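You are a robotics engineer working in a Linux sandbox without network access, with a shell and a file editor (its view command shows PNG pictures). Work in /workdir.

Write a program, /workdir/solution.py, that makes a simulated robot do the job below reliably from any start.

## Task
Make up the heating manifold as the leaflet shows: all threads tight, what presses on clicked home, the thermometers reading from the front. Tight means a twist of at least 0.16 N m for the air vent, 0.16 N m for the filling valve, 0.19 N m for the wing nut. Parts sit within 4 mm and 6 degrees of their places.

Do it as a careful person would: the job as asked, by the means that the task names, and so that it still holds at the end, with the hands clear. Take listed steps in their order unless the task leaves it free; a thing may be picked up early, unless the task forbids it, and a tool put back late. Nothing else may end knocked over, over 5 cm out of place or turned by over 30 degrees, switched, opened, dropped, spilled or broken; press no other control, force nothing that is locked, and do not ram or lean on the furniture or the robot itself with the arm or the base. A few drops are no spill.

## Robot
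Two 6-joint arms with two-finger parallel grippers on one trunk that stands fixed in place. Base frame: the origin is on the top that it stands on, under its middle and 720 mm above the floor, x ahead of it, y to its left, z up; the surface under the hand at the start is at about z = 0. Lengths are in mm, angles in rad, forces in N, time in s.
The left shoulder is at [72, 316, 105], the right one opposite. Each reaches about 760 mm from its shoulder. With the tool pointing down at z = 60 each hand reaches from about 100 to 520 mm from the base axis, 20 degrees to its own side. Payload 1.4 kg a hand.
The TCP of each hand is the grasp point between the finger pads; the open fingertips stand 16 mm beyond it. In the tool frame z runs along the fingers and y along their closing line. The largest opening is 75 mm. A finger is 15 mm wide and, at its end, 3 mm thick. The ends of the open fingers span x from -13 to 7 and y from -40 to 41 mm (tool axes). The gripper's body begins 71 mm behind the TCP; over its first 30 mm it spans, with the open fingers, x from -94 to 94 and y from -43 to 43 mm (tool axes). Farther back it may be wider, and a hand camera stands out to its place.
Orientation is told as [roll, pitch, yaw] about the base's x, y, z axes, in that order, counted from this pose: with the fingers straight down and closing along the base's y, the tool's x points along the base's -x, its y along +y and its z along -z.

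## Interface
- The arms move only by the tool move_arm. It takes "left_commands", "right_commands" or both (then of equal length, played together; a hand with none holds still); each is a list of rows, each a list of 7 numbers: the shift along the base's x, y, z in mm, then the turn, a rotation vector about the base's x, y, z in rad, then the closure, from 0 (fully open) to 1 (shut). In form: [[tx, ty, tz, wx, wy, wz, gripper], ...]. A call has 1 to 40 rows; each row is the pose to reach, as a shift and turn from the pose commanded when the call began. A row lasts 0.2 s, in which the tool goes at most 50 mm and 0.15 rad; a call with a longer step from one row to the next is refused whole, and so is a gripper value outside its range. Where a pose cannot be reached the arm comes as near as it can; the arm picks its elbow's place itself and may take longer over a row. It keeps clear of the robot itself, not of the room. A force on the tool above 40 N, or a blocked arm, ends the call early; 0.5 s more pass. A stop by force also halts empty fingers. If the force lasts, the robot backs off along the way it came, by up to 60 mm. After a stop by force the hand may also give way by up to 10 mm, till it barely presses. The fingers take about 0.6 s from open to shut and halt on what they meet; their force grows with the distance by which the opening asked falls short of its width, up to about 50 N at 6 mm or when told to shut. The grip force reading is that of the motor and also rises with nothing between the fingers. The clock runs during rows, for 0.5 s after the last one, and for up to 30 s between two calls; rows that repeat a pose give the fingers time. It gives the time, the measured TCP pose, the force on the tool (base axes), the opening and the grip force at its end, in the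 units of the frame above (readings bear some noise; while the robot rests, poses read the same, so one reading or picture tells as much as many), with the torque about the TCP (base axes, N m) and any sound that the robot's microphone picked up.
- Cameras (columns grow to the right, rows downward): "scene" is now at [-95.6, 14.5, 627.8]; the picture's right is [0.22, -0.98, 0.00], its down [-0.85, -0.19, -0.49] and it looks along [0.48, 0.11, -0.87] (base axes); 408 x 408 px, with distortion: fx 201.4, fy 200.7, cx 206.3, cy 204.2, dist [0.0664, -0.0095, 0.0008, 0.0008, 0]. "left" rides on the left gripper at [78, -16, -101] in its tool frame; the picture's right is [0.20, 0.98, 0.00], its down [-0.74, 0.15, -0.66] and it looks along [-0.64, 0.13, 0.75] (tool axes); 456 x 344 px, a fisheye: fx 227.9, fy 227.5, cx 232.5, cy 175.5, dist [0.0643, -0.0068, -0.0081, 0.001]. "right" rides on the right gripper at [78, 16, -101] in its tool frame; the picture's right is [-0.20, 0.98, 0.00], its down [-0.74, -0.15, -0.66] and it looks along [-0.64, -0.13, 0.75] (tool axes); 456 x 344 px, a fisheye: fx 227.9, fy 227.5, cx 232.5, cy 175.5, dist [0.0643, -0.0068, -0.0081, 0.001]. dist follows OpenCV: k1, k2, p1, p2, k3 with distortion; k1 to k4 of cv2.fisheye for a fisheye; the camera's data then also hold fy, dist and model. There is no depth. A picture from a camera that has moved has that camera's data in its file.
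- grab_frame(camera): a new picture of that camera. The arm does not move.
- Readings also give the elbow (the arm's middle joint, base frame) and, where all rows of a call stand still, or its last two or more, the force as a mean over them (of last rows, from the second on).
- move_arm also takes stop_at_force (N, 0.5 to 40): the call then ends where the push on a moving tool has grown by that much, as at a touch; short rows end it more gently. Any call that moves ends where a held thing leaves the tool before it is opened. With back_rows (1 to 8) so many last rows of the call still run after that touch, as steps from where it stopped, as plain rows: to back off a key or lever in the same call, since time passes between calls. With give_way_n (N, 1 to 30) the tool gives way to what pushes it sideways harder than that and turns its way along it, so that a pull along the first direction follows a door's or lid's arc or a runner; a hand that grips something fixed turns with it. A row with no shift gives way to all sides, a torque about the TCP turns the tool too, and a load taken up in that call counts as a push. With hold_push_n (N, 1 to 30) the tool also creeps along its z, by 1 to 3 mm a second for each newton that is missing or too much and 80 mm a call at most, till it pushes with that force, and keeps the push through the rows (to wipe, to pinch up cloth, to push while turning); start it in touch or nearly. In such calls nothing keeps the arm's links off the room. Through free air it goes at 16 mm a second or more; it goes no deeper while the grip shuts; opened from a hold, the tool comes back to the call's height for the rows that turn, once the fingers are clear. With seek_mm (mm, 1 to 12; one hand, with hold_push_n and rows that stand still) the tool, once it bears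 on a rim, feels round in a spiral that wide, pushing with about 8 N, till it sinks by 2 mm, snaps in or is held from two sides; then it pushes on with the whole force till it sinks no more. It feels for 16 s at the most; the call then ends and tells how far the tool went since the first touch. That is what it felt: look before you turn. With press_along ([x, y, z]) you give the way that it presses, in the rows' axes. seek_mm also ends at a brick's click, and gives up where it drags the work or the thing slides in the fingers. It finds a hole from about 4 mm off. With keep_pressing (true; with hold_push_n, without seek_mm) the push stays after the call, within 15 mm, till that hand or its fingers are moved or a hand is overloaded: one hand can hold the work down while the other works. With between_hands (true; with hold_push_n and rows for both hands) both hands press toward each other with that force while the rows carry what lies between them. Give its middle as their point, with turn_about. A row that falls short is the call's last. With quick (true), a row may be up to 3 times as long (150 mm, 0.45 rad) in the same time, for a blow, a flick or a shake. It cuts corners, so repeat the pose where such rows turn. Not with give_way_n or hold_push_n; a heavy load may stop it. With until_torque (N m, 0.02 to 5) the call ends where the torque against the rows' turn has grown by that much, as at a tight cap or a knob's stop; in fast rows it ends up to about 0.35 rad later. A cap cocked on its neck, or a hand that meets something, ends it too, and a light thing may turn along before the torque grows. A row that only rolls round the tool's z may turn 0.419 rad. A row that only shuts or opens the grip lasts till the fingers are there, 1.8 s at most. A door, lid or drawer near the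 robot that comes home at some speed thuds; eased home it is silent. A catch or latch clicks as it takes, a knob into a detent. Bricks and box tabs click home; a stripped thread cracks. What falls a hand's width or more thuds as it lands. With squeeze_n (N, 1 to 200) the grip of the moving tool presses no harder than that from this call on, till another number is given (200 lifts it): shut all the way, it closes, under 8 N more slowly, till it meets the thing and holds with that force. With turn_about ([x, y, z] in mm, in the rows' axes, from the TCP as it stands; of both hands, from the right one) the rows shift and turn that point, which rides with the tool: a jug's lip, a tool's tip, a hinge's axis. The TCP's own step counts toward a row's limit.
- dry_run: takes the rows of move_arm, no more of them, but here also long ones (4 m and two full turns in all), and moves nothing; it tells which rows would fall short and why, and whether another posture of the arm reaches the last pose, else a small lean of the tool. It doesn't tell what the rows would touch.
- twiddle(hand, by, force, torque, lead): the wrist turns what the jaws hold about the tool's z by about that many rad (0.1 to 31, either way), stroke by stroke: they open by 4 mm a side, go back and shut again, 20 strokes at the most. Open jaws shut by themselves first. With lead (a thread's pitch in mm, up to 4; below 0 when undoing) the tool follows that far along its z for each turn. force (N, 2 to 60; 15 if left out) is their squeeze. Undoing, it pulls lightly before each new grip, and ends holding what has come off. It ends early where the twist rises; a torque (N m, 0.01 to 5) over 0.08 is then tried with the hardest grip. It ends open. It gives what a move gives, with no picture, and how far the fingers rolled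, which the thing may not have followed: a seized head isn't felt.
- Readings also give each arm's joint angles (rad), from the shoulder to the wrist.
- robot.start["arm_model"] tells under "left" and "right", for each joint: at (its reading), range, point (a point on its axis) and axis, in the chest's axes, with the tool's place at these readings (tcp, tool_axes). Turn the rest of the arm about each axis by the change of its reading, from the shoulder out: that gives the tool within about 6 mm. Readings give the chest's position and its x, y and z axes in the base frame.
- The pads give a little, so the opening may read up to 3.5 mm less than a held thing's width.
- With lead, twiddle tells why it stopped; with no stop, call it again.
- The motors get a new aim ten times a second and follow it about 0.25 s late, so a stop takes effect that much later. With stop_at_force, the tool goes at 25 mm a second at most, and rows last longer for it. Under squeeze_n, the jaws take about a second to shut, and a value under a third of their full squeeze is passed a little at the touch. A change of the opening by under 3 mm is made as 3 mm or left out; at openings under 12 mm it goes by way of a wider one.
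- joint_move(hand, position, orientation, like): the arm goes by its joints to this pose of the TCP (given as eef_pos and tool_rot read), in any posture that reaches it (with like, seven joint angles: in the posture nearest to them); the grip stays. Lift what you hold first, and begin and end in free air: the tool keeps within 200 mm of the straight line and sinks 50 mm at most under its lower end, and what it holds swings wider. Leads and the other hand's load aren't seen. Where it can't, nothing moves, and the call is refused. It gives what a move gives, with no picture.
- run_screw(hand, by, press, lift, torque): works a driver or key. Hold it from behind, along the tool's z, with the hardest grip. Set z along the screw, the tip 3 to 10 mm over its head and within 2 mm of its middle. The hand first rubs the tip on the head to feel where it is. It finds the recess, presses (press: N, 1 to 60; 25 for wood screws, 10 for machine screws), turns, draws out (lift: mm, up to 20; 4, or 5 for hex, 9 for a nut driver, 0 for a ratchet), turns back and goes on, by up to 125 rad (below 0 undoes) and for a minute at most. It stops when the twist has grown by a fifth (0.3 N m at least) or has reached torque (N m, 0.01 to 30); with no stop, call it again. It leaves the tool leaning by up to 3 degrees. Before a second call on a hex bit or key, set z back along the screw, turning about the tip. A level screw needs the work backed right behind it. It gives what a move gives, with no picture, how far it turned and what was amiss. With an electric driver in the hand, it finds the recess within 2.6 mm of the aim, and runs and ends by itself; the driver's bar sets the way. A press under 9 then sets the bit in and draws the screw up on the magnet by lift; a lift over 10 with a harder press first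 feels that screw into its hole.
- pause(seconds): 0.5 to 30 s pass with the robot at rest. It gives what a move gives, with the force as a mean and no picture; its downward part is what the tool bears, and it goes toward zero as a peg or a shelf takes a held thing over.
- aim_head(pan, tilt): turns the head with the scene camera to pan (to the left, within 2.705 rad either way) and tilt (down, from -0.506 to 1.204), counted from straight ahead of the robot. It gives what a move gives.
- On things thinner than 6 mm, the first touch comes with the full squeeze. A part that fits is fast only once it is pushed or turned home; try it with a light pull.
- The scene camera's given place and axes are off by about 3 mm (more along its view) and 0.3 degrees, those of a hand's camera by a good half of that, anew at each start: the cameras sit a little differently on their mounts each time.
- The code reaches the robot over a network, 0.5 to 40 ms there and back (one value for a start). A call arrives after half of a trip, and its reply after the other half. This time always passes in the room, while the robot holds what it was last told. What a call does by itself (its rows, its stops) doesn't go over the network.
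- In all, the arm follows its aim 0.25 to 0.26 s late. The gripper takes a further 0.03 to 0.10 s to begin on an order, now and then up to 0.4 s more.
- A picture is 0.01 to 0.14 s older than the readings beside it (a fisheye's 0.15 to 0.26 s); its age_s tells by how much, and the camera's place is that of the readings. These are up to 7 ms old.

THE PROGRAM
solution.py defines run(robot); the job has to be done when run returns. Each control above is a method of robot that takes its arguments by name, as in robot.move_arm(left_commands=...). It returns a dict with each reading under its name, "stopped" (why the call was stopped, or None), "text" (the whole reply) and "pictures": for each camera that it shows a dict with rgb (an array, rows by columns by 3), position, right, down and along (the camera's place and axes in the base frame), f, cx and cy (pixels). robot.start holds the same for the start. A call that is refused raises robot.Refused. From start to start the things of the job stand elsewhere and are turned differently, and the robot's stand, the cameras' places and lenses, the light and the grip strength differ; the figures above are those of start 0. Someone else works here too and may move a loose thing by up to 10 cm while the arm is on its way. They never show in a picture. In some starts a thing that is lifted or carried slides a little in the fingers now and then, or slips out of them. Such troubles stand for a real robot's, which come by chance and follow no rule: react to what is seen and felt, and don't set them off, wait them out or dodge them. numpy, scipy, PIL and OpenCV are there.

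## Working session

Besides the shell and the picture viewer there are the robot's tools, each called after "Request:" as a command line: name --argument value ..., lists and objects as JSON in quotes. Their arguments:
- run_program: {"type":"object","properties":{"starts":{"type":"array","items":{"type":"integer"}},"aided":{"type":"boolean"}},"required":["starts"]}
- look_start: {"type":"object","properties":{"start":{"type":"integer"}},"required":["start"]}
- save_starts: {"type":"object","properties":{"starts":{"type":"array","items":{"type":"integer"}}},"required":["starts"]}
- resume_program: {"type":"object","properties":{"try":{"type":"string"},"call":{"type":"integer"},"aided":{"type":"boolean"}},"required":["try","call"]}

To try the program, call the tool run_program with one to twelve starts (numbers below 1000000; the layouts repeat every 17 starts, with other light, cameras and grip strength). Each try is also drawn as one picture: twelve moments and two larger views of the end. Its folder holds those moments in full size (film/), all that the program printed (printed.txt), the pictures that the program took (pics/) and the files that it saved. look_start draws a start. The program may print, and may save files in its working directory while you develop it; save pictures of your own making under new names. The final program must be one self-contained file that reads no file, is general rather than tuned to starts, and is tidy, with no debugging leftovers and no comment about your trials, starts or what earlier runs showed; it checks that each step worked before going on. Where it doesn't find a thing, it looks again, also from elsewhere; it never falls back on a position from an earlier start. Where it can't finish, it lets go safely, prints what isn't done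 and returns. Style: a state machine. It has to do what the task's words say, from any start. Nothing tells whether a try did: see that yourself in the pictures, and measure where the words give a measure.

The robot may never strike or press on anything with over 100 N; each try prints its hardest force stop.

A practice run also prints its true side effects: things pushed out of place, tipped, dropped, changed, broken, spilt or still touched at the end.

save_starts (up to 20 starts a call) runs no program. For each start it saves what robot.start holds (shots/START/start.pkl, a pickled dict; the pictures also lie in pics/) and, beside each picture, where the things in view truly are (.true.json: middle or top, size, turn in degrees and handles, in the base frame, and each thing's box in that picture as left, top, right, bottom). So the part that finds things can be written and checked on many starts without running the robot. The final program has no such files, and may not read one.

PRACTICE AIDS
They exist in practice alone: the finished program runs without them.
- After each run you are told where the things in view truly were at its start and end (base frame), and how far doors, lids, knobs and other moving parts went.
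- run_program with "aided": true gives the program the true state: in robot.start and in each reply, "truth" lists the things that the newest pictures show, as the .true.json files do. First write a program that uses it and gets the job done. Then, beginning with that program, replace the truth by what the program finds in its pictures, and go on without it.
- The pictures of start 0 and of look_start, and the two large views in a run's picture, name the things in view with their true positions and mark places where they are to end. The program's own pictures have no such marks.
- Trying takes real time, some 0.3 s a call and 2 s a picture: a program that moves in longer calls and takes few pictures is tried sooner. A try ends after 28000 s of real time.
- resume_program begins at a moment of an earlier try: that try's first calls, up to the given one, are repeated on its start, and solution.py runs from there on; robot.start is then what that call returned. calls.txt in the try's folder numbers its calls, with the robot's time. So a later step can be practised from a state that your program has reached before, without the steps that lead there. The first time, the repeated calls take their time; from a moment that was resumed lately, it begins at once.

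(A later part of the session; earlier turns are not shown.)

```bash
cd /workdir; cat src/e_kin.py src/f_arm.py
```

```text
# ----------------------------------------------------------------------------------------- kinematics

LOWEST = np.array([-2.583, -1.535, 0.30, -1.535, 0.035, -2.059])
HIGHEST = np.array([3.019, 2.059, 3.054, 1.535, 3.106, 2.059])
UPPER_ARM, FOREARM, CRANK = 264.0, math.hypot(245, 60), math.atan2(60, 245)
WRIST, TOOL, TOOL_OFFSET, CHEST = 74.0, 166.2, 44.0, 105.1


def arm_base(hand):
    return np.array([60.0, -300.0 * SIDE[hand], CHEST])


def forward(hand, q, links=False):
    """Tool poses for joint angles (..., 6); with links, also shoulder, elbow and the two wrist centres."""
    side, q = SIDE[hand], np.moveaxis(np.asarray(q, float), -1, 0)[..., None]
    radial = np.cos(q[0]) * EX + np.sin(side * q[0]) * EY
    across = np.cos(q[0]) * EY - np.sin(side * q[0]) * EX

    def leaning(angle):
        return np.sin(angle) * radial + np.cos(angle) * EZ

    pitch, swing, roll = q[1] + q[2] + q[3], side * (pi / 2 - q[4]), side * q[5]
    shoulder = arm_base(hand) + 20 * radial
    elbow = shoulder + UPPER_ARM * leaning(q[1])
    knuckle = elbow + FOREARM * leaning(q[1] + q[2] - CRANK)
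    wrist = knuckle + WRIST * leaning(pitch)
    z, x = np.cos(swing) * leaning(pitch) + np.sin(swing) * across, leaning(pitch + pi / 2)
    x = np.cos(roll) * x + np.sin(roll) * np.cross(z, x)
    T = np.zeros(z.shape[:-1] + (4, 4))
    T[..., :3, :] = np.stack([x, np.cross(z, x), z, wrist + TOOL * z + TOOL_OFFSET * x], -1)
    T[..., 3, 3] = 1
    return (T, np.stack([shoulder, elbow, knuckle, wrist], -2)) if links else T


def backward(hand, T):
    """Joint angles for tool poses (..., 4, 4); a pose out of reach gives an elbow angle beyond its range."""
    side, x, z = SIDE[hand], T[..., :3, 0], T[..., :3, 2]
    w = T[..., :3, 3] - TOOL * z - TOOL_OFFSET * x - arm_base(hand)
    turn = np.arctan2(w[..., 1], w[..., 0])
    c, s = np.cos(turn), np.sin(turn)
    swing = np.arcsin(np.clip(c * z[..., 1] - s * z[..., 0], -1, 1))
    pitch = np.arctan2(c * z[..., 0] + s * z[..., 1], z[..., 2]) % (2 * pi)
    u, v = np.hypot(w[..., 0], w[..., 1]) - 20 - WRIST * np.sin(pitch), w[..., 2] - WRIST * np.cos(pitch)
    bend = np.arccos(np.clip((u * u + v * v - UPPER_ARM ** 2 - FOREARM ** 2) / (2 * UPPER_ARM * FOREARM), -1, 1))
    lift = np.arctan2(u, v) - np.arctan2(FOREARM * np.sin(bend), UPPER_ARM + FOREARM * np.cos(bend))
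    x0 = np.stack([np.cos(pitch) * c, np.cos(pitch) * s, -np.sin(pitch)], -1)
    roll = np.arctan2((x * np.cross(z, x0)).sum(-1), (x * x0).sum(-1))
    return np.stack([side * turn, lift, bend + CRANK, pitch - lift - bend - CRANK, pi / 2 - side * swing, side * roll], -1)


def leeway(q):
    """How far the nearest joint is from the end of its range."""
    return np.minimum(q - LOWEST, HIGHEST - q).min(-1)


def jacobian(hand, q):
    """Shift of the TCP and turn of the tool for a unit step of each joint."""
    T = forward(hand, q + np.vstack([np.zeros(6), np.eye(6) * 1e-5]))
    return np.array([difference(step, T[0]) for step in T[1:]]).T / 1e-5


# ---------------------------------------------------------------------------------------------- an arm

STIFFNESS = np.array([80e3, 80e3, 80e3, 10e3, 10e3, 10e3])
FLEX = np.array([1.0, 1.2, 2.5, 5.0, 5.0, 5.0]) * 1e-6
FRICTION = np.array([0.005, 0.008, 0.019, 0.0215, 0.0185, 0.0145])
SCATTER = np.array([0.0013, 0.008, 0.008, 0.003, 0.0022, 0.0025])
PLAY = np.array([0.0025, 0.0015, 0.001, 0.001, 0.001, 0.0015])
SCRUB_PUSH = 4.5
USUAL_ERROR = np.r_[np.zeros(6), 0, 0, -4, 0, -0.018, 0, 0.005, 0.008, 0.008]
ERROR_SPREAD = np.r_[0.012, 0.015, 0.02, 0.05, 0.035, 0.05, 10, 10, 4, 0.01, 0.008, 0.012, 0.004, 0.008, 0.006]


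class Trouble(Exception):
    """A step didn't go as planned; the state machine decides how to go on."""


class NoWay(Trouble):
    """A place can't be come at; the arm is still in free air."""


class Unseen(Trouble):
    """The manifold is not where it was thought to be."""


def reported_pose(reply, hand):
    roll, pitch, yaw = reply[hand + '_tool_rot']
    return pose(reply[hand + '_eef_pos'], rotation(yaw * EZ) @ rotation(pitch * EY) @ rotation(roll * EX) @ TOOL_DOWN)


def roll_pitch_yaw(T):
    R = T[:3, :3] @ TOOL_DOWN
    return [math.atan2(R[2, 1], R[2, 2]), -math.asin(R[2, 0]), math.atan2(R[1, 0], R[0, 0])]


class Arm:
    """One arm: its readings, the error of those readings, and moves that allow for the joints' friction.

    Joint angles are as the motors read them; tool poses are true ones. error holds the joints' offsets, the shift
    and turn of the trunk, and the sag of three joints.
    """

    def __init__(self, robot, hand):
        self.robot, self.hand = robot, hand
        self.error, self.sense = USUAL_ERROR.copy(), np.zeros(6)
        self.mount = self.told_mount = inverse(reported_pose(robot.start, hand)) @ Picture(robot.start['pictures'][hand]).pose
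        self.q = self.aim = backward(hand, reported_pose(robot.start, hand))
        self.opening, self.adrift = OPEN, True
        self.load, self.held, self.firm, self.heard = None, None, True, ''
        self.note(robot.start)

    def note(self, reply, aims=()):
        """Takes in the readings after a call that led through these aims."""
        q = backward(self.hand, reported_pose(reply, self.hand))
        middle, band = self.aim_for(q, 0) - q, self.friction(q)
        for aim in aims:
            step = np.clip(self.q, aim - middle - band, aim - middle + band) - self.q
            self.sense, self.q = np.clip(self.sense + step / PLAY, -1, 1), self.q + step
        if not len(aims):
            self.sense = np.clip(self.sense + (q - self.q) / PLAY, -1, 1)
        self.q, self.reply = q, reply
        self.width, self.twist = reply[self.hand + '_width'], reply[self.hand + '_moment'][2]
        self.push = reply.get(self.hand + '_mean force', reply[self.hand + '_force'])[2]
        self.heard += str(reply.get('heard') or '')

    @staticmethod
    def deviation(q, error):
        fore, pitch = np.sin(q[..., 1] + q[..., 2] - CRANK), np.sin(q[..., 1:4].sum(-1))
        sag = np.zeros_like(q)
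        sag[..., 1:4] = error[12:] * np.stack([np.sin(q[..., 1]) + 0.6 * fore, fore + 0.33 * pitch, pitch], -1)
        return error[:6] + sag

    def slackened(self):
        """The joint angles less the play that the last movement has left and the flex under the load."""
        return self.q - PLAY * self.sense - FLEX * self.bearing(self.q)

    def tool(self, q=None, error=None, links=False):
        q, error = self.slackened() if q is None else q, self.error if error is None else error
        T, centres = forward(self.hand, q + self.deviation(q, error), True)
        trunk = self.trunk(error)
        return (trunk @ T, apply(trunk, centres)) if links else trunk @ T

    @staticmethod
    def trunk(error):
        return nudged(shift(z=CHEST), error[6:12]) @ shift(z=-CHEST)

    def joints(self, T):
        q = backward(self.hand, inverse(self.trunk(self.error)) @ T)
        return q - self.deviation(q, self.error)

    def near_joints(self, T):
        """Joint angles that put the TCP at T, with the tool leaning outward where the wrist can't bend far enough."""
        T = np.array(T)
        for _ in range(5):
            q = self.joints(T)
            excess = np.clip(np.maximum(q[..., 3] - HIGHEST[3] + 0.07, 0.2 * (LOWEST[2] + 0.07 - q[..., 2])), 0, 0.3)
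            turn = SIDE[self.hand] * q[..., 0]
            axis = np.cross(np.stack([np.sin(turn), -np.cos(turn), 0 * turn], -1)[..., None, :], -np.eye(3))
            lean = 0.6 * excess[..., None, None]
            T[..., :3, :3] = (np.eye(3) + np.sin(lean) * axis + (1 - np.cos(lean)) * axis @ axis) @ T[..., :3, :3]
        return self.joints(T)

    def rows(self, aims, opening, step=44.0):
        """Rows for move_arm that lead from the present aim through these aims, and the aim of each row."""
        dense = [self.aim]
        for goal in aims:
            for count in itertools.count(1):
                piece = np.linspace(dense[-1], goal, count + 1)
                T = forward(self.hand, piece)
                if (np.linalg.norm(np.diff(T[:, :3, 3], axis=0), axis=1).max() < step
                        and np.linalg.norm(np.diff(T[:, :3, :3], axis=0), axis=(1, 2)).max() < step / 230):
                    break
            dense += list(piece[1:])
        T = forward(self.hand, np.array(dense))
        steps = np.array([difference(A, T[0]) for A in T])
        for before, step in zip(steps, steps[1:]):
            if length(step[3:] - before[3:]) > pi:
                step[3:] -= 2 * pi * unit(step[3:])
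        return [[*map(float, step), 1 - opening / OPEN] for step in steps[1:]], dense[1:]

    def send(self, aims, opening=None, rest=0, step=44.0, **options):
        """Leads the motors' aim through the given joint angles, then lets rest rows pass."""
        self.opening = self.opening if opening is None else float(np.clip(opening, 0, OPEN))
        aims = [np.clip(q, LOWEST + 0.004, HIGHEST - 0.004) for q in aims]
        aims += aims[-1:] * rest
        while aims:
            rows, aims = self.rows(aims, self.opening, step)
            count = next((k for k, row in enumerate(rows) if k == 40 or length(row[3:6]) > 2.9), len(rows))
            self.note(self.robot.move_arm(**{self.hand + '_commands': rows[:count]}, **options), aims[:count])
            if self.reply['stopped'] or 'short' in self.reply['text']:
                self.aim, self.adrift = self.q, True
                raise Trouble(f"the {self.hand} arm was stopped ({self.reply['stopped'] or 'it fell short'})")
            self.aim, aims = aims[count - 1], aims[count:]

    def would_pass(self, path):
        """Whether the robot's own guard lets the arm follow this path."""
        rows = self.rows(path, self.opening, 70.0)[0]
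        rows = rows[::-1][::math.ceil(len(rows) / 40)][::-1]
        try:
            return 'short' not in self.robot.dry_run(**{self.hand + '_commands': rows})['text']
        except self.robot.Refused:
            return False

    def anchor(self):
        """In free air: makes the motors' aim a known one again."""
        if self.adrift:
            aim = np.clip(self.aim_for(self.q, 0), LOWEST + 0.02, HIGHEST - 0.02)
            T = forward(self.hand, aim)
            self.note(self.robot.joint_move(hand=self.hand, position=T[:3, 3].tolist(), orientation=roll_pitch_yaw(T)))
            self.aim, self.adrift = aim, False

    def back_off(self, height, opening):
        """After a stop: sets the fingers, then goes straight up from wherever the motors' aim has been left."""
        self.opening = float(np.clip(opening, 0, OPEN))
        for heights in ([0.0] * 3, np.linspace(0, height, 6)[1:]):
            rows = [[0.0, 0.0, float(h), 0.0, 0.0, 0.0, 1 - self.opening / OPEN] for h in heights]
            self.note(self.robot.move_arm(**{self.hand + '_commands': rows}))
        self.adrift = True
        self.anchor()

    def torques(self, q, force, point, torque=(0, 0, 0)):
        """The joints' torques (N mm) with which the tool exerts a force at this point of its own, and a torque."""
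        lever = forward(self.hand, q)[:3, :3] @ point
        return jacobian(self.hand, q).T @ np.r_[force, np.cross(lever, force) + torque]

    def lead(self, q, force, point, torque=(0, 0, 0)):
        """How far the aim must run ahead of q for the tool to exert them without moving."""
        return self.torques(q, force, point, torque) * (1 / STIFFNESS + FLEX)

    def bearing(self, q):
        """The joints' torques that carry the load."""
        if self.load is None:
            return np.zeros(6)
        return self.torques(q, self.load.kind.weight * EZ, apply(self.held, self.load.kind.middle))

    def friction(self, q):
        """How far each joint lags behind its aim; at the shoulder this grows with the weight that it bears."""
        weight = abs(sin(q[1]) + 0.6 * sin(q[1] + q[2] - CRANK) + 0.2 * sin(q[1:4].sum()))
        return FRICTION + np.eye(6)[1] * 0.016 * weight

    def aim_for(self, q, way):
        """The aim that brings the joints to q when they move this way (-1, 0 or 1 each)."""
        band = self.friction(q)
        return q + self.bearing(q) / STIFFNESS + way * band - 0.2 * (band - FRICTION)

    def follow(self, path, opening=None, rest=3, step=44.0, exact=False):
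        """Moves along a path of postures, each joint's aim running ahead by its lag; exact takes that up before each leg."""
        aims, last, way = [], self.q, np.zeros(6)
        for q in path:
            q = q + FLEX * self.bearing(q)
            before, way = way, np.where(np.abs(q - last) > 0.004, np.sign(q - last), 0)
            aims += [self.aim_for(last, 0.8 * way)] * int(exact and (way != before).any()) + [self.aim_for(q, way)]
            last = q
        self.send(aims, opening, rest, step)

    def jog(self, steps, extra=0.0):
        """A small move of some joints, while the others stay at rest in the middle of their friction."""
        start, way = self.q, np.sign(steps)
        count = int(np.abs(steps).max() / 0.012) + 2
        self.send([self.aim_for(start + t * steps, way * min(1.0, 0.75 + t)) + t * way * extra
                   for t in np.linspace(0, 1, count)], rest=3)

    def raised(self, q, heights):
        """The postures with the TCP at these heights straight above that of q; far out, only shoulder and wrist move."""
        start, postures = forward(self.hand, q)[:3, 3], np.tile(q, (len(heights), 1))
        outward = (start - arm_base(self.hand)) * (1, 1, 0)
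        if length(outward) < 190:
            return backward(self.hand, np.array([shift(z=h) @ forward(self.hand, q) for h in heights]))
        outward = unit(outward)
        for _ in range(4):
            T, centres = forward(self.hand, postures, True)
            miss = start + np.outer(heights, EZ) - T[:, :3, 3]
            shoulder, knuckle = (T[:, :3, 3] - centres[:, k] for k in (0, 2))
            postures[:, 1] -= miss[:, 2] / np.maximum(shoulder @ outward, 90)
            miss = start - forward(self.hand, postures)[:, :3, 3]
            postures[:, 3] -= miss @ outward / np.maximum(-knuckle[:, 2], 150)
            postures[:, 3] = np.minimum(postures[:, 3], max(q[3], HIGHEST[3] - 0.04))
        return postures

    def correction(self, goal, point, slack):
        """Joint steps that bring the tool to goal, and the miss that remains if only the shoulder moves.

        point is the tool's point that matters most, slack what may be missed there (3 shifts, 3 turns). The shoulder
        is always free, as it makes the last way down; other joints move only where that is worth their scatter.
        """
        lowered, offset = self.slackened(), shift(*point)
        for _ in range(3):
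            lowered[1] += (goal @ offset - self.tool(lowered) @ offset)[2, 3] / self.sink(lowered, point)
        T = self.tool(lowered)
        J = self.rates(lowered, point)
        miss = difference(goal @ offset, T @ offset)
        A, b, best = J / slack[:, None], miss / slack, (np.inf, None)
        for mask in itertools.product((0, 1), (1,), (0, 1), (0, 1), (0, 1), (0, 1)):
            steps = np.linalg.solve((A.T @ A) * np.outer(mask, mask) + np.eye(6) * 50, (A.T @ b) * mask)
            noise = (np.delete(A, 2, 0) * SCATTER * mask)[:, [0, 2, 3, 4, 5]]
            cost = length(b - A @ steps) ** 2 + (noise ** 2).sum() + 0.15 * sum(mask)
            best = min(best, (cost, steps), key=lambda pair: pair[0])
        return best[1] + lowered - self.slackened(), miss

    def rates(self, q, point):
        """The shift of a point of the tool and the tool's turn for a unit step of each joint."""
        J = jacobian(self.hand, q)
        J[:3] += np.cross(J[3:].T, forward(self.hand, q)[:3, :3] @ point).T
        return J

    def sink(self, q, point):
        """How far a point of the tool moves up for a unit step of the shoulder."""
        T, centres = forward(self.hand, q, True)
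        return -max(float((apply(T, point) - centres[0]) @ unit(centres[0] - arm_base(self.hand))), 60.0)

    def approach(self, goal, point, slack, above, opening=None):
        """From over goal, comes straight down till the tool is this far above it."""
        q, height = self.slackened() + self.correction(goal, point, slack)[0], (self.tool() - goal)[2, 3]
        self.follow(self.raised(q, np.linspace(height, above, int(abs(height - above) / 15) + 2)), opening, step=14.0, exact=True)

    def rise(self, height, opening=None):
        heights = np.linspace(0, height, int(height / 12) + 2)[1:]
        self.follow(self.raised(self.slackened(), heights), opening, step=16.0, exact=True)

    def steer(self, goal, point, slack, tries=6):
        """Trims the posture until lowering the shoulder alone leads to goal. Gives the miss that remains."""
        extra = np.zeros(6)
        for _ in range(tries):
            steps, miss = self.correction(goal, point, slack)
            steps[1], start = 0, self.q
            if not steps.any() or length(miss / slack) < 1:
                return miss
            self.jog(steps + PLAY * (np.sign(steps) - self.sense) * (steps != 0), extra)
            stuck = (steps != 0) & ((self.q - start) * np.sign(steps) < 0.4 * np.abs(steps))
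            extra = np.where(stuck, extra + 0.18 * FRICTION, extra / 2)
        return self.correction(goal, point, slack)[1]

    def lower(self, height, point, within=1.5):
        """Lowers a point of the tool to this height with the shoulder alone; gives how far above it stays."""
        for attempt in range(3):
            above = apply(self.tool(), point)[2] - height
            if above < within or attempt == 2:
                return above
            self.jog(np.eye(6)[1] * above / -self.sink(self.q, point), 0.005 * attempt)

    def scrub(self, point, radius, turn, first):
        """Rubs the load to and fro on the rim that it rests on, with the wrist; says whether it has sunk in.

        The strokes form a star of this radius that begins at the heading first; turn is a wiggle about the upright.
        """
        centre, drag, top = self.q, 1.2, None
        J = self.rates(centre, point)
        wrist = np.vstack([np.zeros((3, 3)), np.linalg.pinv(J[[0, 1, 5], 3:] * [[1], [1], [100]], 0.02) * (1, 1, 100)])
        for k in range(11):
            reach = (radius + 0.45 * drag + 0.5) * (k > 0)
            azimuth = first + (k - 1) * 0.8 * pi + (k > 5) * 0.2 * pi
            start, goal = self.q, centre + wrist @ (reach * cos(azimuth), reach * sin(azimuth), turn * (k % 3 - 1))
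            goal[:3] = start[:3]
            stroke, way = (J[:3] @ (goal - start)) * (1, 1, 0), np.tanh((goal - start) / 0.003) + np.eye(6)[1]
            force = drag * unit(stroke) * (k > 0) - SCRUB_PUSH * EZ
            lead = self.torques(start, force, point) / STIFFNESS
            self.send([self.aim_for(start + t * (goal - start), way) + lead for t in (0.25, 0.5, 0.75, 1)], rest=1)
            height, short = apply(self.tool(), point)[2], (J[:3] @ (goal - self.q)) @ unit(stroke)
            log('     scrub', k, 'at', (J[:3] @ (self.q - centre)), 'short', short, 'drag', drag, 'F', self.push)
            top = height if top is None else top
            if height < top - 3:
                break
            drag = float(np.clip(drag + 0.17 * short * (k > 0), 0.3, 7))
        self.send([self.aim_for(np.r_[self.q[:3], centre[3:]], np.eye(6)[1])], rest=2)
        return height < top - 3

    def bear_down(self, point, most):
        """Pushes the load straight down, harder and harder till it is heard to snap home, and eases off again."""
        q = self.q
        for force in np.arange(8, most + 4, 3):
            self.send([self.aim_for(q, 0) + self.lead(q, -force * EZ, point)], rest=3)
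            log('     press', force, 'F', self.push, 'z', apply(self.tool(), point)[2], self.heard)
            if self.snapped() or self.push > most:
                break
        q = self.q - FLEX * self.torques(self.q, -force * EZ, point)
        self.send([self.aim_for(q, 0) + self.lead(q, -f * EZ, point) for f in np.linspace(force, 0, 5)], rest=2)

    def snapped(self):
        return 'snap' in self.heard or 'click' in self.heard

    def grip(self, opening):
        self.send([self.aim_for(self.q, 0)], opening, rest=3)

    def look(self):
        """A picture from the hand's camera, with the camera's true pose and the hand's own shape."""
        picture = Picture(self.robot.grab_frame(camera=self.hand)['pictures'][self.hand])
        self.q = backward(self.hand, picture.pose @ inverse(self.told_mount))
        picture.arm, picture.q, picture.opening = self, self.slackened(), self.width
        picture.update()
        return picture

    def find_mount(self, pictures):
        """Measures where the camera really sits on the hand, from how it sees the fingers."""
        steps = []
        for picture in pictures:
            shape, T = picture.hand[0]
            fit = fit_edges(picture, shape, T, information([2.5] * 3 + [0.003] * 3), ground=ANY, spans=(12, 8, 5, 3, 2))
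            if fit.support > 0.7:
                steps.append(difference(inverse(fit.pose), self.mount))
        if steps:
            self.mount = nudged(self.mount, np.median(steps, 0))


class Calibration:
    """Fits the errors of both arms' readings to what their cameras have seen.

    sightings are (picture, Fit) of the plate. landmarks are parts at rest, each with the height of its middle and a
    list of (picture, ray); the rays must meet at that height. The arms share all errors but the joints' offsets.
    """

    def __init__(self, arms):
        self.arms, self.sightings, self.landmarks = arms, [], []
        self.usual, self.spread = (np.r_[v[:6], v] for v in (USUAL_ERROR, ERROR_SPREAD))
        self.errors = self.usual.copy()

    def share(self, arm, errors):
        first = 6 * self.arms.index(arm)
        return np.r_[errors[first:first + 6], errors[12:]]

    def solve(self, plate):
        steps = self.spread * 1e-3
        for _ in range(3):
            @functools.lru_cache(None)
            def cameras(view):
                return np.array([view.arm.tool(view.q, self.share(view.arm, self.errors + step))
                                 for step in (0, *np.diag(steps))]) @ view.arm.mount

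            terms = []
            for view, fit in self.sightings:
                seen = inverse(cameras(view)) @ plate
                J = np.array([difference(T, seen[0]) for T in seen[1:]]).T / steps
                spread = 4 * fit.cov + J[:, :12] @ J[:, :12].T * 0.0015 ** 2 + np.diag([0.2] * 3 + [6e-6] * 3)
                terms.append((J, difference(fit.pose, seen[0]), np.linalg.inv(spread)))
            for height, views in self.landmarks:
                T = np.array([cameras(view) for view, _ in views])
                rays = np.einsum('neij,nj->nei', T[..., :3, :3], np.array([ray for _, ray in views]))
                p = (T[..., :3, 3] + rays * (height - T[..., 2:3, 3]) / rays[..., 2:])[..., :2]
                for spot in p - p.mean(0):
                    terms.append(((spot[1:] - spot[0]).T / steps, -spot[0], np.eye(2) / 1.3 ** 2))
            matrix = np.diag(1 / self.spread ** 2)
            vector = matrix @ (self.usual - self.errors)
            for J, miss, weight in terms:
                weight = weight / max(1.0, math.sqrt(miss @ weight @ miss / len(miss)) / 2)
                matrix, vector = matrix + J.T @ weight @ J, vector + J.T @ weight @ miss
            self.errors = self.errors + np.linalg.solve(matrix, vector)
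        for arm in self.arms:
            arm.error = self.share(arm, self.errors)
```

```bash
cd /workdir; cat src/j_hands.py src/k_join.py
```

```text
# ------------------------------------------------------------------------------------- handling parts

PAD = np.array([0.0, 0.0, 8.0])
GRASP_SLACK, REST_SLACK = np.array([1.8, 1.8, 2, 0.06, 0.06, 0.05]), np.array([4, 4, 2, 0.03, 0.03, 0.1])
WIDE_SPANS, NARROW_SPANS = (14, 9, 6, 4, 2.5, 2), (6, 4, 2.5, 2)


def dial_upright(part, picture, T):
    """The pose T of a part; that of a thermometer is turned to suit its dial, if the picture shows that clearly."""
    if not part.kind.dial:
        return T
    turned, clarity = dial_heading(picture, T)
    log('   dial', clarity, 'turn', difference(turned, T)[5])
    part.dial_read |= clarity > 0.45
    return turned if clarity > 0.45 else T


class Handling(Bench):
    """Taking parts up and setting them down, guided by the hand's camera."""

    def remeasure(self, part, picture, spans, reaches=()):
        """Fits a part anew where it is thought to lie, or else within one of these reaches of that.

        Says whether it is there, or may be, being hidden.
        """
        kind, bodies = part.kind, self.room.bodies(part)
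        others = picture.hand + in_camera(picture, bodies)

        def quality(found):
            return found.fit.support * colour_share(picture, kind, found.fit.pose, others)[0] * (found.fit.count > 14)

        best = first = Sweep(picture, None).measure(kind, part.pose, others, spans)
        hidden = colour_share(picture, kind, inverse(picture.pose) @ part.pose, others)[1] < 0.45
        for reach, enough in zip(reaches, (0.3, 0.3) if len(kind.rests) == 1 else (0.7, 0.3)):
            if quality(best) < enough and not hidden:
                rivals = Sweep(picture, bodies).parts(kind, lambda p: np.linalg.norm((p - part.middle)[:, :2], axis=1) < reach,
                                                      bodies, 3, self.room.floor(part.middle), 2 + reach / 50)
                best = max([best] + rivals, key=lambda f: quality(f) * math.sqrt(f.fit.count) * (1.15 if f is first else 1))
        log('   remeasure', kind.name, 'q', quality(best), 'first', quality(first), 'hidden', hidden, 'n', best.fit.count, 'moved', difference(best.pose, part.pose))
        if quality(best) < 0.3:
            return hidden
        part.pose, part.picture = dial_upright(part, picture, best.pose), None
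        if not kind.round and part.rest is not kind.rests[0]:
            part.pose = part.settled(picture.pose[:3, 3], self.room.floor(part.middle))
        return True

    def locate(self, part, picture):
        """Measures a part and its loose neighbours in a picture from close by; says whether it may be there."""
        for other in self.room.loose():
            if other is not part and length(other.middle - part.middle) < 110:
                self.remeasure(other, picture, (9, 6, 4, 2.5, 2))
        return self.remeasure(part, picture, WIDE_SPANS, (35, 140) if part.place is None else ())

    def forget(self, part, near):
        """Gives up a part that is not where it was thought to be; it is to be sought near this point."""
        self.room.parts.remove(part)
        self.trail = near
        if part.place is not None:
            part.place.part, part.place = None, None

    def take_hold(self, move):
        """Closes the fingers on the move's part."""
        arm, part, kind = move.arm, move.part, move.part.kind
        grasps, width = kind.grasps[kind.family == kind.family[move.number]], kind.widths[move.number]
        planned = part.pose @ kind.grasps[move.number]

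        def nearest_grasp():
            grip = min(grasps, key=lambda G: length((part.pose @ G - planned)[:3, :3]))
            if kind.round or part.rest is kind.rests[0]:
                return grip
            tips = apply(part.pose @ grip, hand_balls(arm.hand, round(width))[:, :3])[:, 2].min() - self.room.floor(part.middle)
            return grip @ shift(z=np.clip(tips - 0.8, 0, 3))

        self.hover(arm, planned, HOVER, move.opening)
        if not self.locate(part, arm.look()) and not self.room.doubted(part):
            self.room.phantoms.append(part)
            self.forget(part, part.middle)
            raise Trouble(f'the {kind.name} is not where it was')
        goal = part.pose @ nearest_grasp()
        if length(difference(goal, planned) / np.repeat([16, 0.3], 3)) > 1:
            raise Trouble(f'the {kind.name} lies otherwise than thought')
        arm.approach(goal, PAD, GRASP_SLACK, 7)
        self.remeasure(part, arm.look(), NARROW_SPANS)
        grip = nearest_grasp()
        goal = part.pose @ grip
        miss = arm.steer(goal, PAD, GRASP_SLACK)
        above = arm.lower(apply(goal, PAD)[2], PAD)
        off = difference(inverse(arm.tool()) @ goal, np.eye(4))
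        arm.grip(0)
        log('  grip', kind.name, 'above', above, 'off', off, 'width', arm.width, 'of', width, 'loose', kind.loose[move.number])
        arm.firm = not kind.loose[move.number]
        if not (width - 6 if arm.firm else 4) < arm.width < width + 4:
            part.failures.append((arm.hand, goal))
            arm.grip(move.opening)
            arm.rise(HOVER)
            raise Trouble(f'the fingers did not close on the {kind.name} as they should')
        part.picture, part.views = None, []
        arm.load, arm.held = part, shift(off[0], 0, off[2]) @ spin(EY, off[4]) @ inverse(grip)

    def measure_hold(self, arm, picture):
        """Measures how a firmly held load sits in the fingers, allowing that it has slid."""
        if arm.width < 3:
            raise Trouble(f'the {arm.load.kind.name} has slipped out of the fingers')
        if not arm.firm:
            return
        kind, to_camera = arm.load.kind, inverse(arm.mount)
        others = picture.hand + in_camera(picture, self.room.bodies())

        def fitted(T, give, spans):
            lever = apply(to_camera, PAD) - T[:3, 3]
            prior = information([give, 0.5, give, 0.012, give / 35, 0.012], to_camera[:3, :3], lever)
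            twist = np.r_[0, 0, 0, T[:3, 2]] * 0.1 * (kind.joint == 'screw' and not kind.round)
            return fit_edges(picture, kind.shape, T, np.linalg.inv(np.linalg.inv(prior) + np.outer(twist, twist)), others, spans=spans)

        fit = first = fitted(to_camera @ arm.held, 1.5, (10, 7, 4, 2.5, 2))
        if fit.support < 0.65:
            slides = [shift(x, 0, z) @ shift(*PAD) @ spin(EY, turn) @ shift(*-PAD)
                      for turn in (0, -0.3, 0.3) for x in (0, -8, 8) for z in (-6, 0, 7, 14)]
            fits = sorted((fitted(to_camera @ slide @ arm.held, 6, (14, 9, 5)) for slide in slides), key=lambda f: -f.count)
            fits = [fit] + [fitted(f.pose, 3, (7, 4, 2.5, 2)) for f in fits[:6]]
            fit = max(fits, key=lambda f: f.support ** 2 * f.count * (1.5 if f is first else 1))
        log('   hold', kind.name, 'sup', fit.support, 'first', first.support, 'n', fit.count, 'moved', difference(arm.mount @ fit.pose, arm.held), 'w', arm.width)
        if fit.support > (0.45 if fit is first else 0.6):
            arm.held = arm.mount @ inverse(picture.pose) @ dial_upright(arm.load, picture, picture.pose @ fit.pose)

    def carry(self, arm, targets, final, height):
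        """Takes the load to this height over the best of the targets, and gives the number of that."""
        for _ in range(4):
            k, _ = self.planner.placing(arm, arm.load, targets, inverse(arm.held), arm.width, final, 60)
            if k is None:
                break
            try:
                self.hover(arm, targets[k] @ inverse(arm.held), height)
                return k
            except NoWay:
                continue
        raise NoWay(f'there is no room to set the {arm.load.kind.name} down')

    @staticmethod
    def let_go(arm, T):
        """Opens the fingers on a part that rests at T, and leaves it."""
        arm.load.pose, arm.load = T, None
        arm.grip(arm.width + 16)
        arm.rise(HOVER)

    def lay_down(self, arm, stops):
        """Sets the load down on the bench in one of these poses, or near one."""
        part, random = arm.load, self.planner.random
        stops = np.array([shift(z=-apply(T, part.shape.corners)[:, 2].min()) @ T for T in stops])
        try:
            k = self.carry(arm, stops, False, 30)
        except NoWay:
            steps = random.uniform(-1, 1, (60, 6)) * (12, 12, 0, 0, 0, 0.15)
            stops = np.array([nudged(stops[random.integers(len(stops))], step) for step in steps])
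            k = self.carry(arm, stops, False, 30)
        self.measure_hold(arm, arm.look())
        goal, point = stops[k] @ inverse(arm.held), arm.held[:3, 3]
        arm.approach(goal, point, REST_SLACK, 8)
        miss = arm.steer(goal, point, REST_SLACK)
        lowest = min(apply(arm.held, part.shape.corners), key=arm.tool()[2, :3].dot)
        above = arm.lower(-2.0, lowest)
        log('  set down', part.kind.name, 'miss', miss, 'above', above, 'F', arm.push, 'lean', angle_between(stops[k][:3, 2], EZ))
        part.pose, part.failures = arm.tool() @ arm.held, []
        self.let_go(arm, part.settled(part.middle + EZ))
        self.locate(part, arm.look())


# -------------------------------------------------------------------------------------- joining parts

STROKE = np.array([spin(EZ, -0.1 * k) for k in range(45)])
STRAINED, TIGHT = 0.36, 0.6


def upright(T):
    return shift(*T[:3, 3]) @ spin(EZ, heading(T[:3, 0]))


class Joining(Handling):
    """Fitting parts to the manifold."""

    def __init__(self, robot):
        super().__init__(robot)
        self.built = None, None

    def manifold(self):
        """The shape of the plate with all that sits on it."""
        plate, mounted = self.room.plate, self.room.mounted()
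        key = [part.pose.tobytes() for part in mounted]
        if key != self.built[0]:
            self.built = key, Shape([solid for body in [plate] + mounted
                                     for solid in moved(body.shape.solids, inverse(plate.pose) @ body.pose)], 4)
        return self.built[1]

    def shift_manifold(self, T):
        """Takes note that the plate lies at T."""
        step = shift(z=-T[2, 3]) @ upright(T) @ inverse(self.room.plate.pose)
        log('   SHIFT', difference(step @ self.room.plate.pose, self.room.plate.pose))
        for body in [self.room.plate] + self.room.mounted():
            body.pose = step @ body.pose

    def find_manifold(self):
        """Looks with the head's camera whether the plate has been moved."""
        for arm in self.arms:
            self.park(arm)
        covered = any(part.kind.name == 'blue bar' for part in self.room.mounted())
        key = (-BAR_X, 140, BAR_Z + BLOCK_TOP) if covered else (-BAR_X, 60, PLATE_TOP)
        found = self.find_fixture(self.head_sweep(0.0, []), self.manifold(), key, BLUE, [15, 15, 2, 0.005, 0.005, 0.1],
                                  (5, 3, 2, 1.5), 0.55)
        if found is not None and length(difference(found.pose, self.room.plate.pose) / np.repeat([8, 0.04], 3)) > 1:
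            self.shift_manifold(found.pose)

    def sight_place(self, picture, place):
        """Where the picture shows this place to be, in the frame of the arm's readings; None if it can't be made out."""
        room, arm = self.room, picture.arm
        hand = picture.hand + ([] if arm.load is None else [(arm.load.shape, inverse(arm.mount) @ arm.held)])
        others = hand + in_camera(picture, [body for body in room.bodies(room.plate) if body.place is None])
        T = inverse(picture.pose) @ room.plate.pose
        starts = [T] + [T @ shift(*step) for step in np.vstack([np.eye(3), -np.eye(3)]) * 7]
        prior = information([5] * 3 + [0.015] * 3, lever=-T[:3, 3])
        fit = fit_widely(picture, self.manifold(), starts, prior, others, WIDE_SPANS, T, 0.7)
        off = difference(picture.pose @ fit.pose, room.plate.pose)
        log('   manifold sup', fit.support, 'n', fit.count, 'off', off)
        if fit.support < 0.45 or fit.count < 60:
            return None
        if fit.support > 0.6 and fit.count > 150 and (length(off[:2]) > 6 or abs(off[5]) > 0.025):
            self.shift_manifold(picture.pose @ fit.pose)
        if place.base is None:
            return picture.pose @ fit.pose @ place.local
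        bar = place.base.part
        T = fit.pose @ inverse(room.plate.pose) @ bar.pose
        around = hand + [(body.shape, T @ inverse(bar.pose) @ body.pose) for body in room.bodies(bar)]
        prior = information([1.5, 1.5, 0.4, 0.002, 0.01, 0.006], T[:3, :3])
        fit = fit_edges(picture, bar.shape, T, prior, around, spans=(4, 2.5, 2))
        log('   base sup', fit.support, 'n', fit.count, 'off', difference(inverse(T) @ fit.pose, np.eye(4)))
        return picture.pose @ (fit.pose if fit.support > 0.5 else T) @ place.local

    def sight_seat(self, arm, place):
        """Takes a picture and measures the load and its seat in it."""
        picture = arm.look()
        self.measure_hold(arm, picture)
        seen = self.sight_place(picture, place)
        if seen is None and place.seen is None:
            raise Unseen('the manifold cannot be made out')
        place.seen = place.seen if seen is None else seen @ place.turn
        log('   SEEN', difference(arm.tool() @ arm.held, place.seen), 'view', heading(picture.pose[:3, 2]) - heading(self.room.plate.pose[:3, 0]))

    @staticmethod
    def above(arm, place):
        """How far the load is above its seat."""
        return (arm.tool() @ arm.held - place.seen)[2, 3]

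    def entered(self, arm, place):
        """Looks whether the load has gone onto its seat, rather than resting on the rim."""
        self.sight_seat(arm, place)
        return self.above(arm, place) < (4 if place.kind.joint == 'lay' else place.kind.entry - 2.5)

    def put_on(self, arm, place):
        """Brings the load over its seat and lowers it on, feeling for the way where it lands on the rim."""
        kind, place.seen, arm.heard = place.kind, None, ''
        place.turn = kind.turns[self.carry(arm, place.pose(self.room.plate) @ kind.turns, True, kind.entry + 22)]
        slack = np.array([0.5, 0.5, 2, 0.025, 0.025, 0.5 if len(kind.turns) > 2 else 0.012 if kind.dial else 0.008])

        def over_rim(aside=(0, 0)):
            return shift(*aside, kind.entry - 1) @ place.seen @ inverse(arm.held)

        def lower():
            foot = arm.held[:3, 3]
            if kind.entry < 10 or arm.lower(place.seen[2, 3] + kind.entry - 9, foot) < 4:
                arm.lower(place.seen[2, 3] - 2, foot)
            log('  lowered', difference(arm.tool() @ arm.held, place.seen), 'F', arm.push)

        self.sight_seat(arm, place)
        arm.approach(over_rim(), arm.held[:3, 3], slack, 9)
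        for attempt in range(6):
            aside = 1.2 * (attempt > 1) * np.array([cos(2.4 * attempt), sin(2.4 * attempt)])
            for _ in range(3):
                self.sight_seat(arm, place)
                start = arm.correction(over_rim(aside), arm.held[:3, 3], slack)[1]
                miss = arm.steer(over_rim(aside), arm.held[:3, 3], slack)
                log('  steered', miss, 'from', start)
                if length(miss[:2]) < 1.2 and length(start[:2]) < 4:
                    break
            lower()
            if self.entered(arm, place):
                return
            miss = (place.seen - arm.tool() @ arm.held)[:2, 3]
            if length(miss) < 5:
                arm.scrub(arm.held[:3, 3], 2.0 + 0.3 * attempt, 0.015 * (len(kind.turns) < 3 and not kind.dial), heading(miss))
                lower()
                if self.entered(arm, place):
                    return
            arm.rise(max(kind.entry + 9 - self.above(arm, place), 6))
        raise Trouble(f'the {kind.name} does not go onto its place')

    def press_home(self, arm, place):
        """Presses the load till it snaps; says whether it is home."""
        for most in (28, 32, 35):
            if arm.snapped():
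                break
            arm.bear_down(arm.held[:3, 3], most)
            if not self.entered(arm, place) and not arm.snapped():
                place.part.place = place.part = None
                raise Trouble(f'the {place.kind.name} sits on the rim')
        return arm.snapped()

    def strokes(self, arm, T, grips):
        """For a part at T and each grasp: the postures of a clockwise stroke, and how many of them can be reached."""
        q = arm.joints((T @ STROKE)[None] @ grips[:, None])
        smooth = np.abs(np.diff(q, axis=1, prepend=q[:, :1])).max(2) < 0.4
        return q, np.cumprod((leeway(q) > 0.06) & (q[..., 2] > 0.5) & smooth, 1).sum(1)

    def clear_part(self, arm, part, q, opening):
        """How many of these postures, from the first on, leave the hand clear of all but the part."""
        return int(np.cumprod(self.room.clearance(arm, q, opening, part) > 1.5).sum())

    def stroke(self, arm, T, push, pace):
        """Turns the load, which stands at T, clockwise as far as the wrist goes, pace at a time, or till it is tight.

        Gives the angle, and whether it has come tight.
        """
        grip = inverse(T) @ arm.tool()
        (q,), (count,) = self.strokes(arm, T, grip[None])
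        limit, point = 0.1 * (self.clear_part(arm, arm.load, q[:count], arm.width) - 1), apply(inverse(grip), 10 * EZ)
        angle, strained, rec = 0.0, 0, []
        while angle < limit and strained < 4 and not (strained > 1 and arm.twist > TIGHT):
            end = min(limit, angle + (0.04 if strained else pace))
            tools = np.array([T @ spin(EZ, -a) @ grip for a in np.linspace(angle, end, math.ceil((end - angle) / 0.11) + 1)])
            q = arm.joints(tools)
            ways = np.tanh(np.diff(q, axis=0) / (0.04 * (end - angle) / (len(q) - 1)))
            arm.send([arm.aim_for(p, way) + arm.lead(p, -push * EZ, point) for p, way in zip(q[1:], ways)], rest=1)
            angle, lag = end, difference(arm.tool(), tools[-1])[5]
            strained = strained + 1 if arm.twist > STRAINED or lag > 0.06 else 0
            rec.append('%d/%d' % (lag * 1000, arm.twist * 100))
        log('   stroke', angle, 'of', limit, 'lag/M', ' '.join(rec), 'w', arm.width, arm.heard)
        tight = strained > 3 or strained > 1 and arm.twist > TIGHT
        arm.send([arm.aim_for(arm.q, 0)], rest=2)
        return angle, tight

    def wind_back(self, arm, T):
        """Lets go of the load, which stands at T, turns the hand back and takes hold of it again."""
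        part, kind, old = arm.load, arm.load.kind, inverse(T) @ arm.tool()
        usable = np.nonzero(~kind.loose & (kind.grasps[:, 2, 2] < -0.85))[0]
        grips, opening = kind.grasps[usable], min(kind.size[:2].max() + 24, OPEN)
        q, count = self.strokes(arm, T, grips)
        merit = (np.minimum(count, 38) - 30 * (1 + grips[:, 2, 2]) - 8 * np.ptp(q[:, :25, :3], axis=1).sum(1)
                 - 14 * (kind.widths[usable] < kind.widths[0]) - 50 * (count < 5))
        for k in np.argsort(-merit)[:12]:
            back = (heading(grips[k][:3, 1]) - heading(old[:3, 1]) + 0.8) % (2 * pi) - 0.8
            rest = difference(spin(EZ, -back) @ grips[k], old)
            path = arm.joints(np.array([shift(z=min(8, 60 * t)) @ T @ spin(EZ, t * back) @ nudged(old, t * rest)
                                        for t in np.linspace(0, 1, 14)[1:]]))
            if leeway(path).min() > 0 and self.clear_part(arm, part, np.r_[path, q[k, :1]], opening) > len(path):
                break
        else:
            raise Trouble(f'there is no room to turn the {kind.name}')
        arm.load, part.pose = None, T
        arm.grip(opening)
        arm.follow(path)
        arm.steer(T @ grips[k], PAD, GRASP_SLACK, 4)
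        arm.lower(apply(T @ grips[k], PAD)[2], PAD)
        arm.grip(0)
        log('   regrip back %.2f tilt %.2f' % (back, math.acos(-grips[k][2, 2])), difference(arm.tool(), T @ grips[k]), 'w', arm.width)
        if abs(arm.width - kind.widths[usable[k]] + 1) > 5:
            raise Trouble(f'the fingers did not close on the {kind.name} as they should')
        arm.load, arm.held = part, inverse(arm.tool()) @ T

    def screw_home(self, arm, place):
        """Turns the load, stroke by stroke, till it is tight; says whether it is."""
        def standing():
            T = upright(arm.tool() @ arm.held)
            return shift(*(place.seen - T)[:2, 3]) @ T

        total, low = 0.0, 0.0
        for number in range(40):
            height = self.above(arm, place)
            pace = 0.7 if height > 4 and number else 0.3 if place.kind.round else 0.2
            angle, tight = self.stroke(arm, standing(), 6 if number < 2 else 2, pace)
            if not self.entered(arm, place) and number == 0:
                place.part.place = place.part = None
                raise Trouble(f'the {place.kind.name} sits on the rim')
            total, low = total + angle, low + angle * (height < 2)
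            log('   turned', total, 'above', self.above(arm, place), 'tight', tight)
            if tight and self.above(arm, place) < 3 or low > 25:
                return tight
            self.wind_back(arm, standing())
        return False

    def measure_seated(self, part, picture):
        """How a part that has been left on the manifold lies, relative to its place; None if it isn't made out there."""
        room, place = self.room, part.place
        seen = self.sight_place(picture, place)
        seen = inverse(picture.pose) @ (place.seen if seen is None else seen @ place.turn)
        to_camera = seen @ inverse(place.pose(room.plate) @ place.turn)
        others = picture.hand + [(body.shape, to_camera @ body.pose) for body in room.bodies(part)]
        starts = [to_camera @ shift(z=z) @ part.pose for z in (0, 4, place.kind.entry)]
        fit = fit_widely(picture, part.shape, starts, information([3, 3, 3, 0.05, 0.05, 0.05]), others, (8, 5, 3, 2, 2))
        T = inverse(picture.pose @ seen) @ dial_upright(part, picture, picture.pose @ fit.pose)
        log('   seated', part.kind.name, 'sup', fit.support, 'n', fit.count, 'off', difference(place.turn @ T, place.turn))
        return T if fit.support > 0.4 and fit.count > 10 else None
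```

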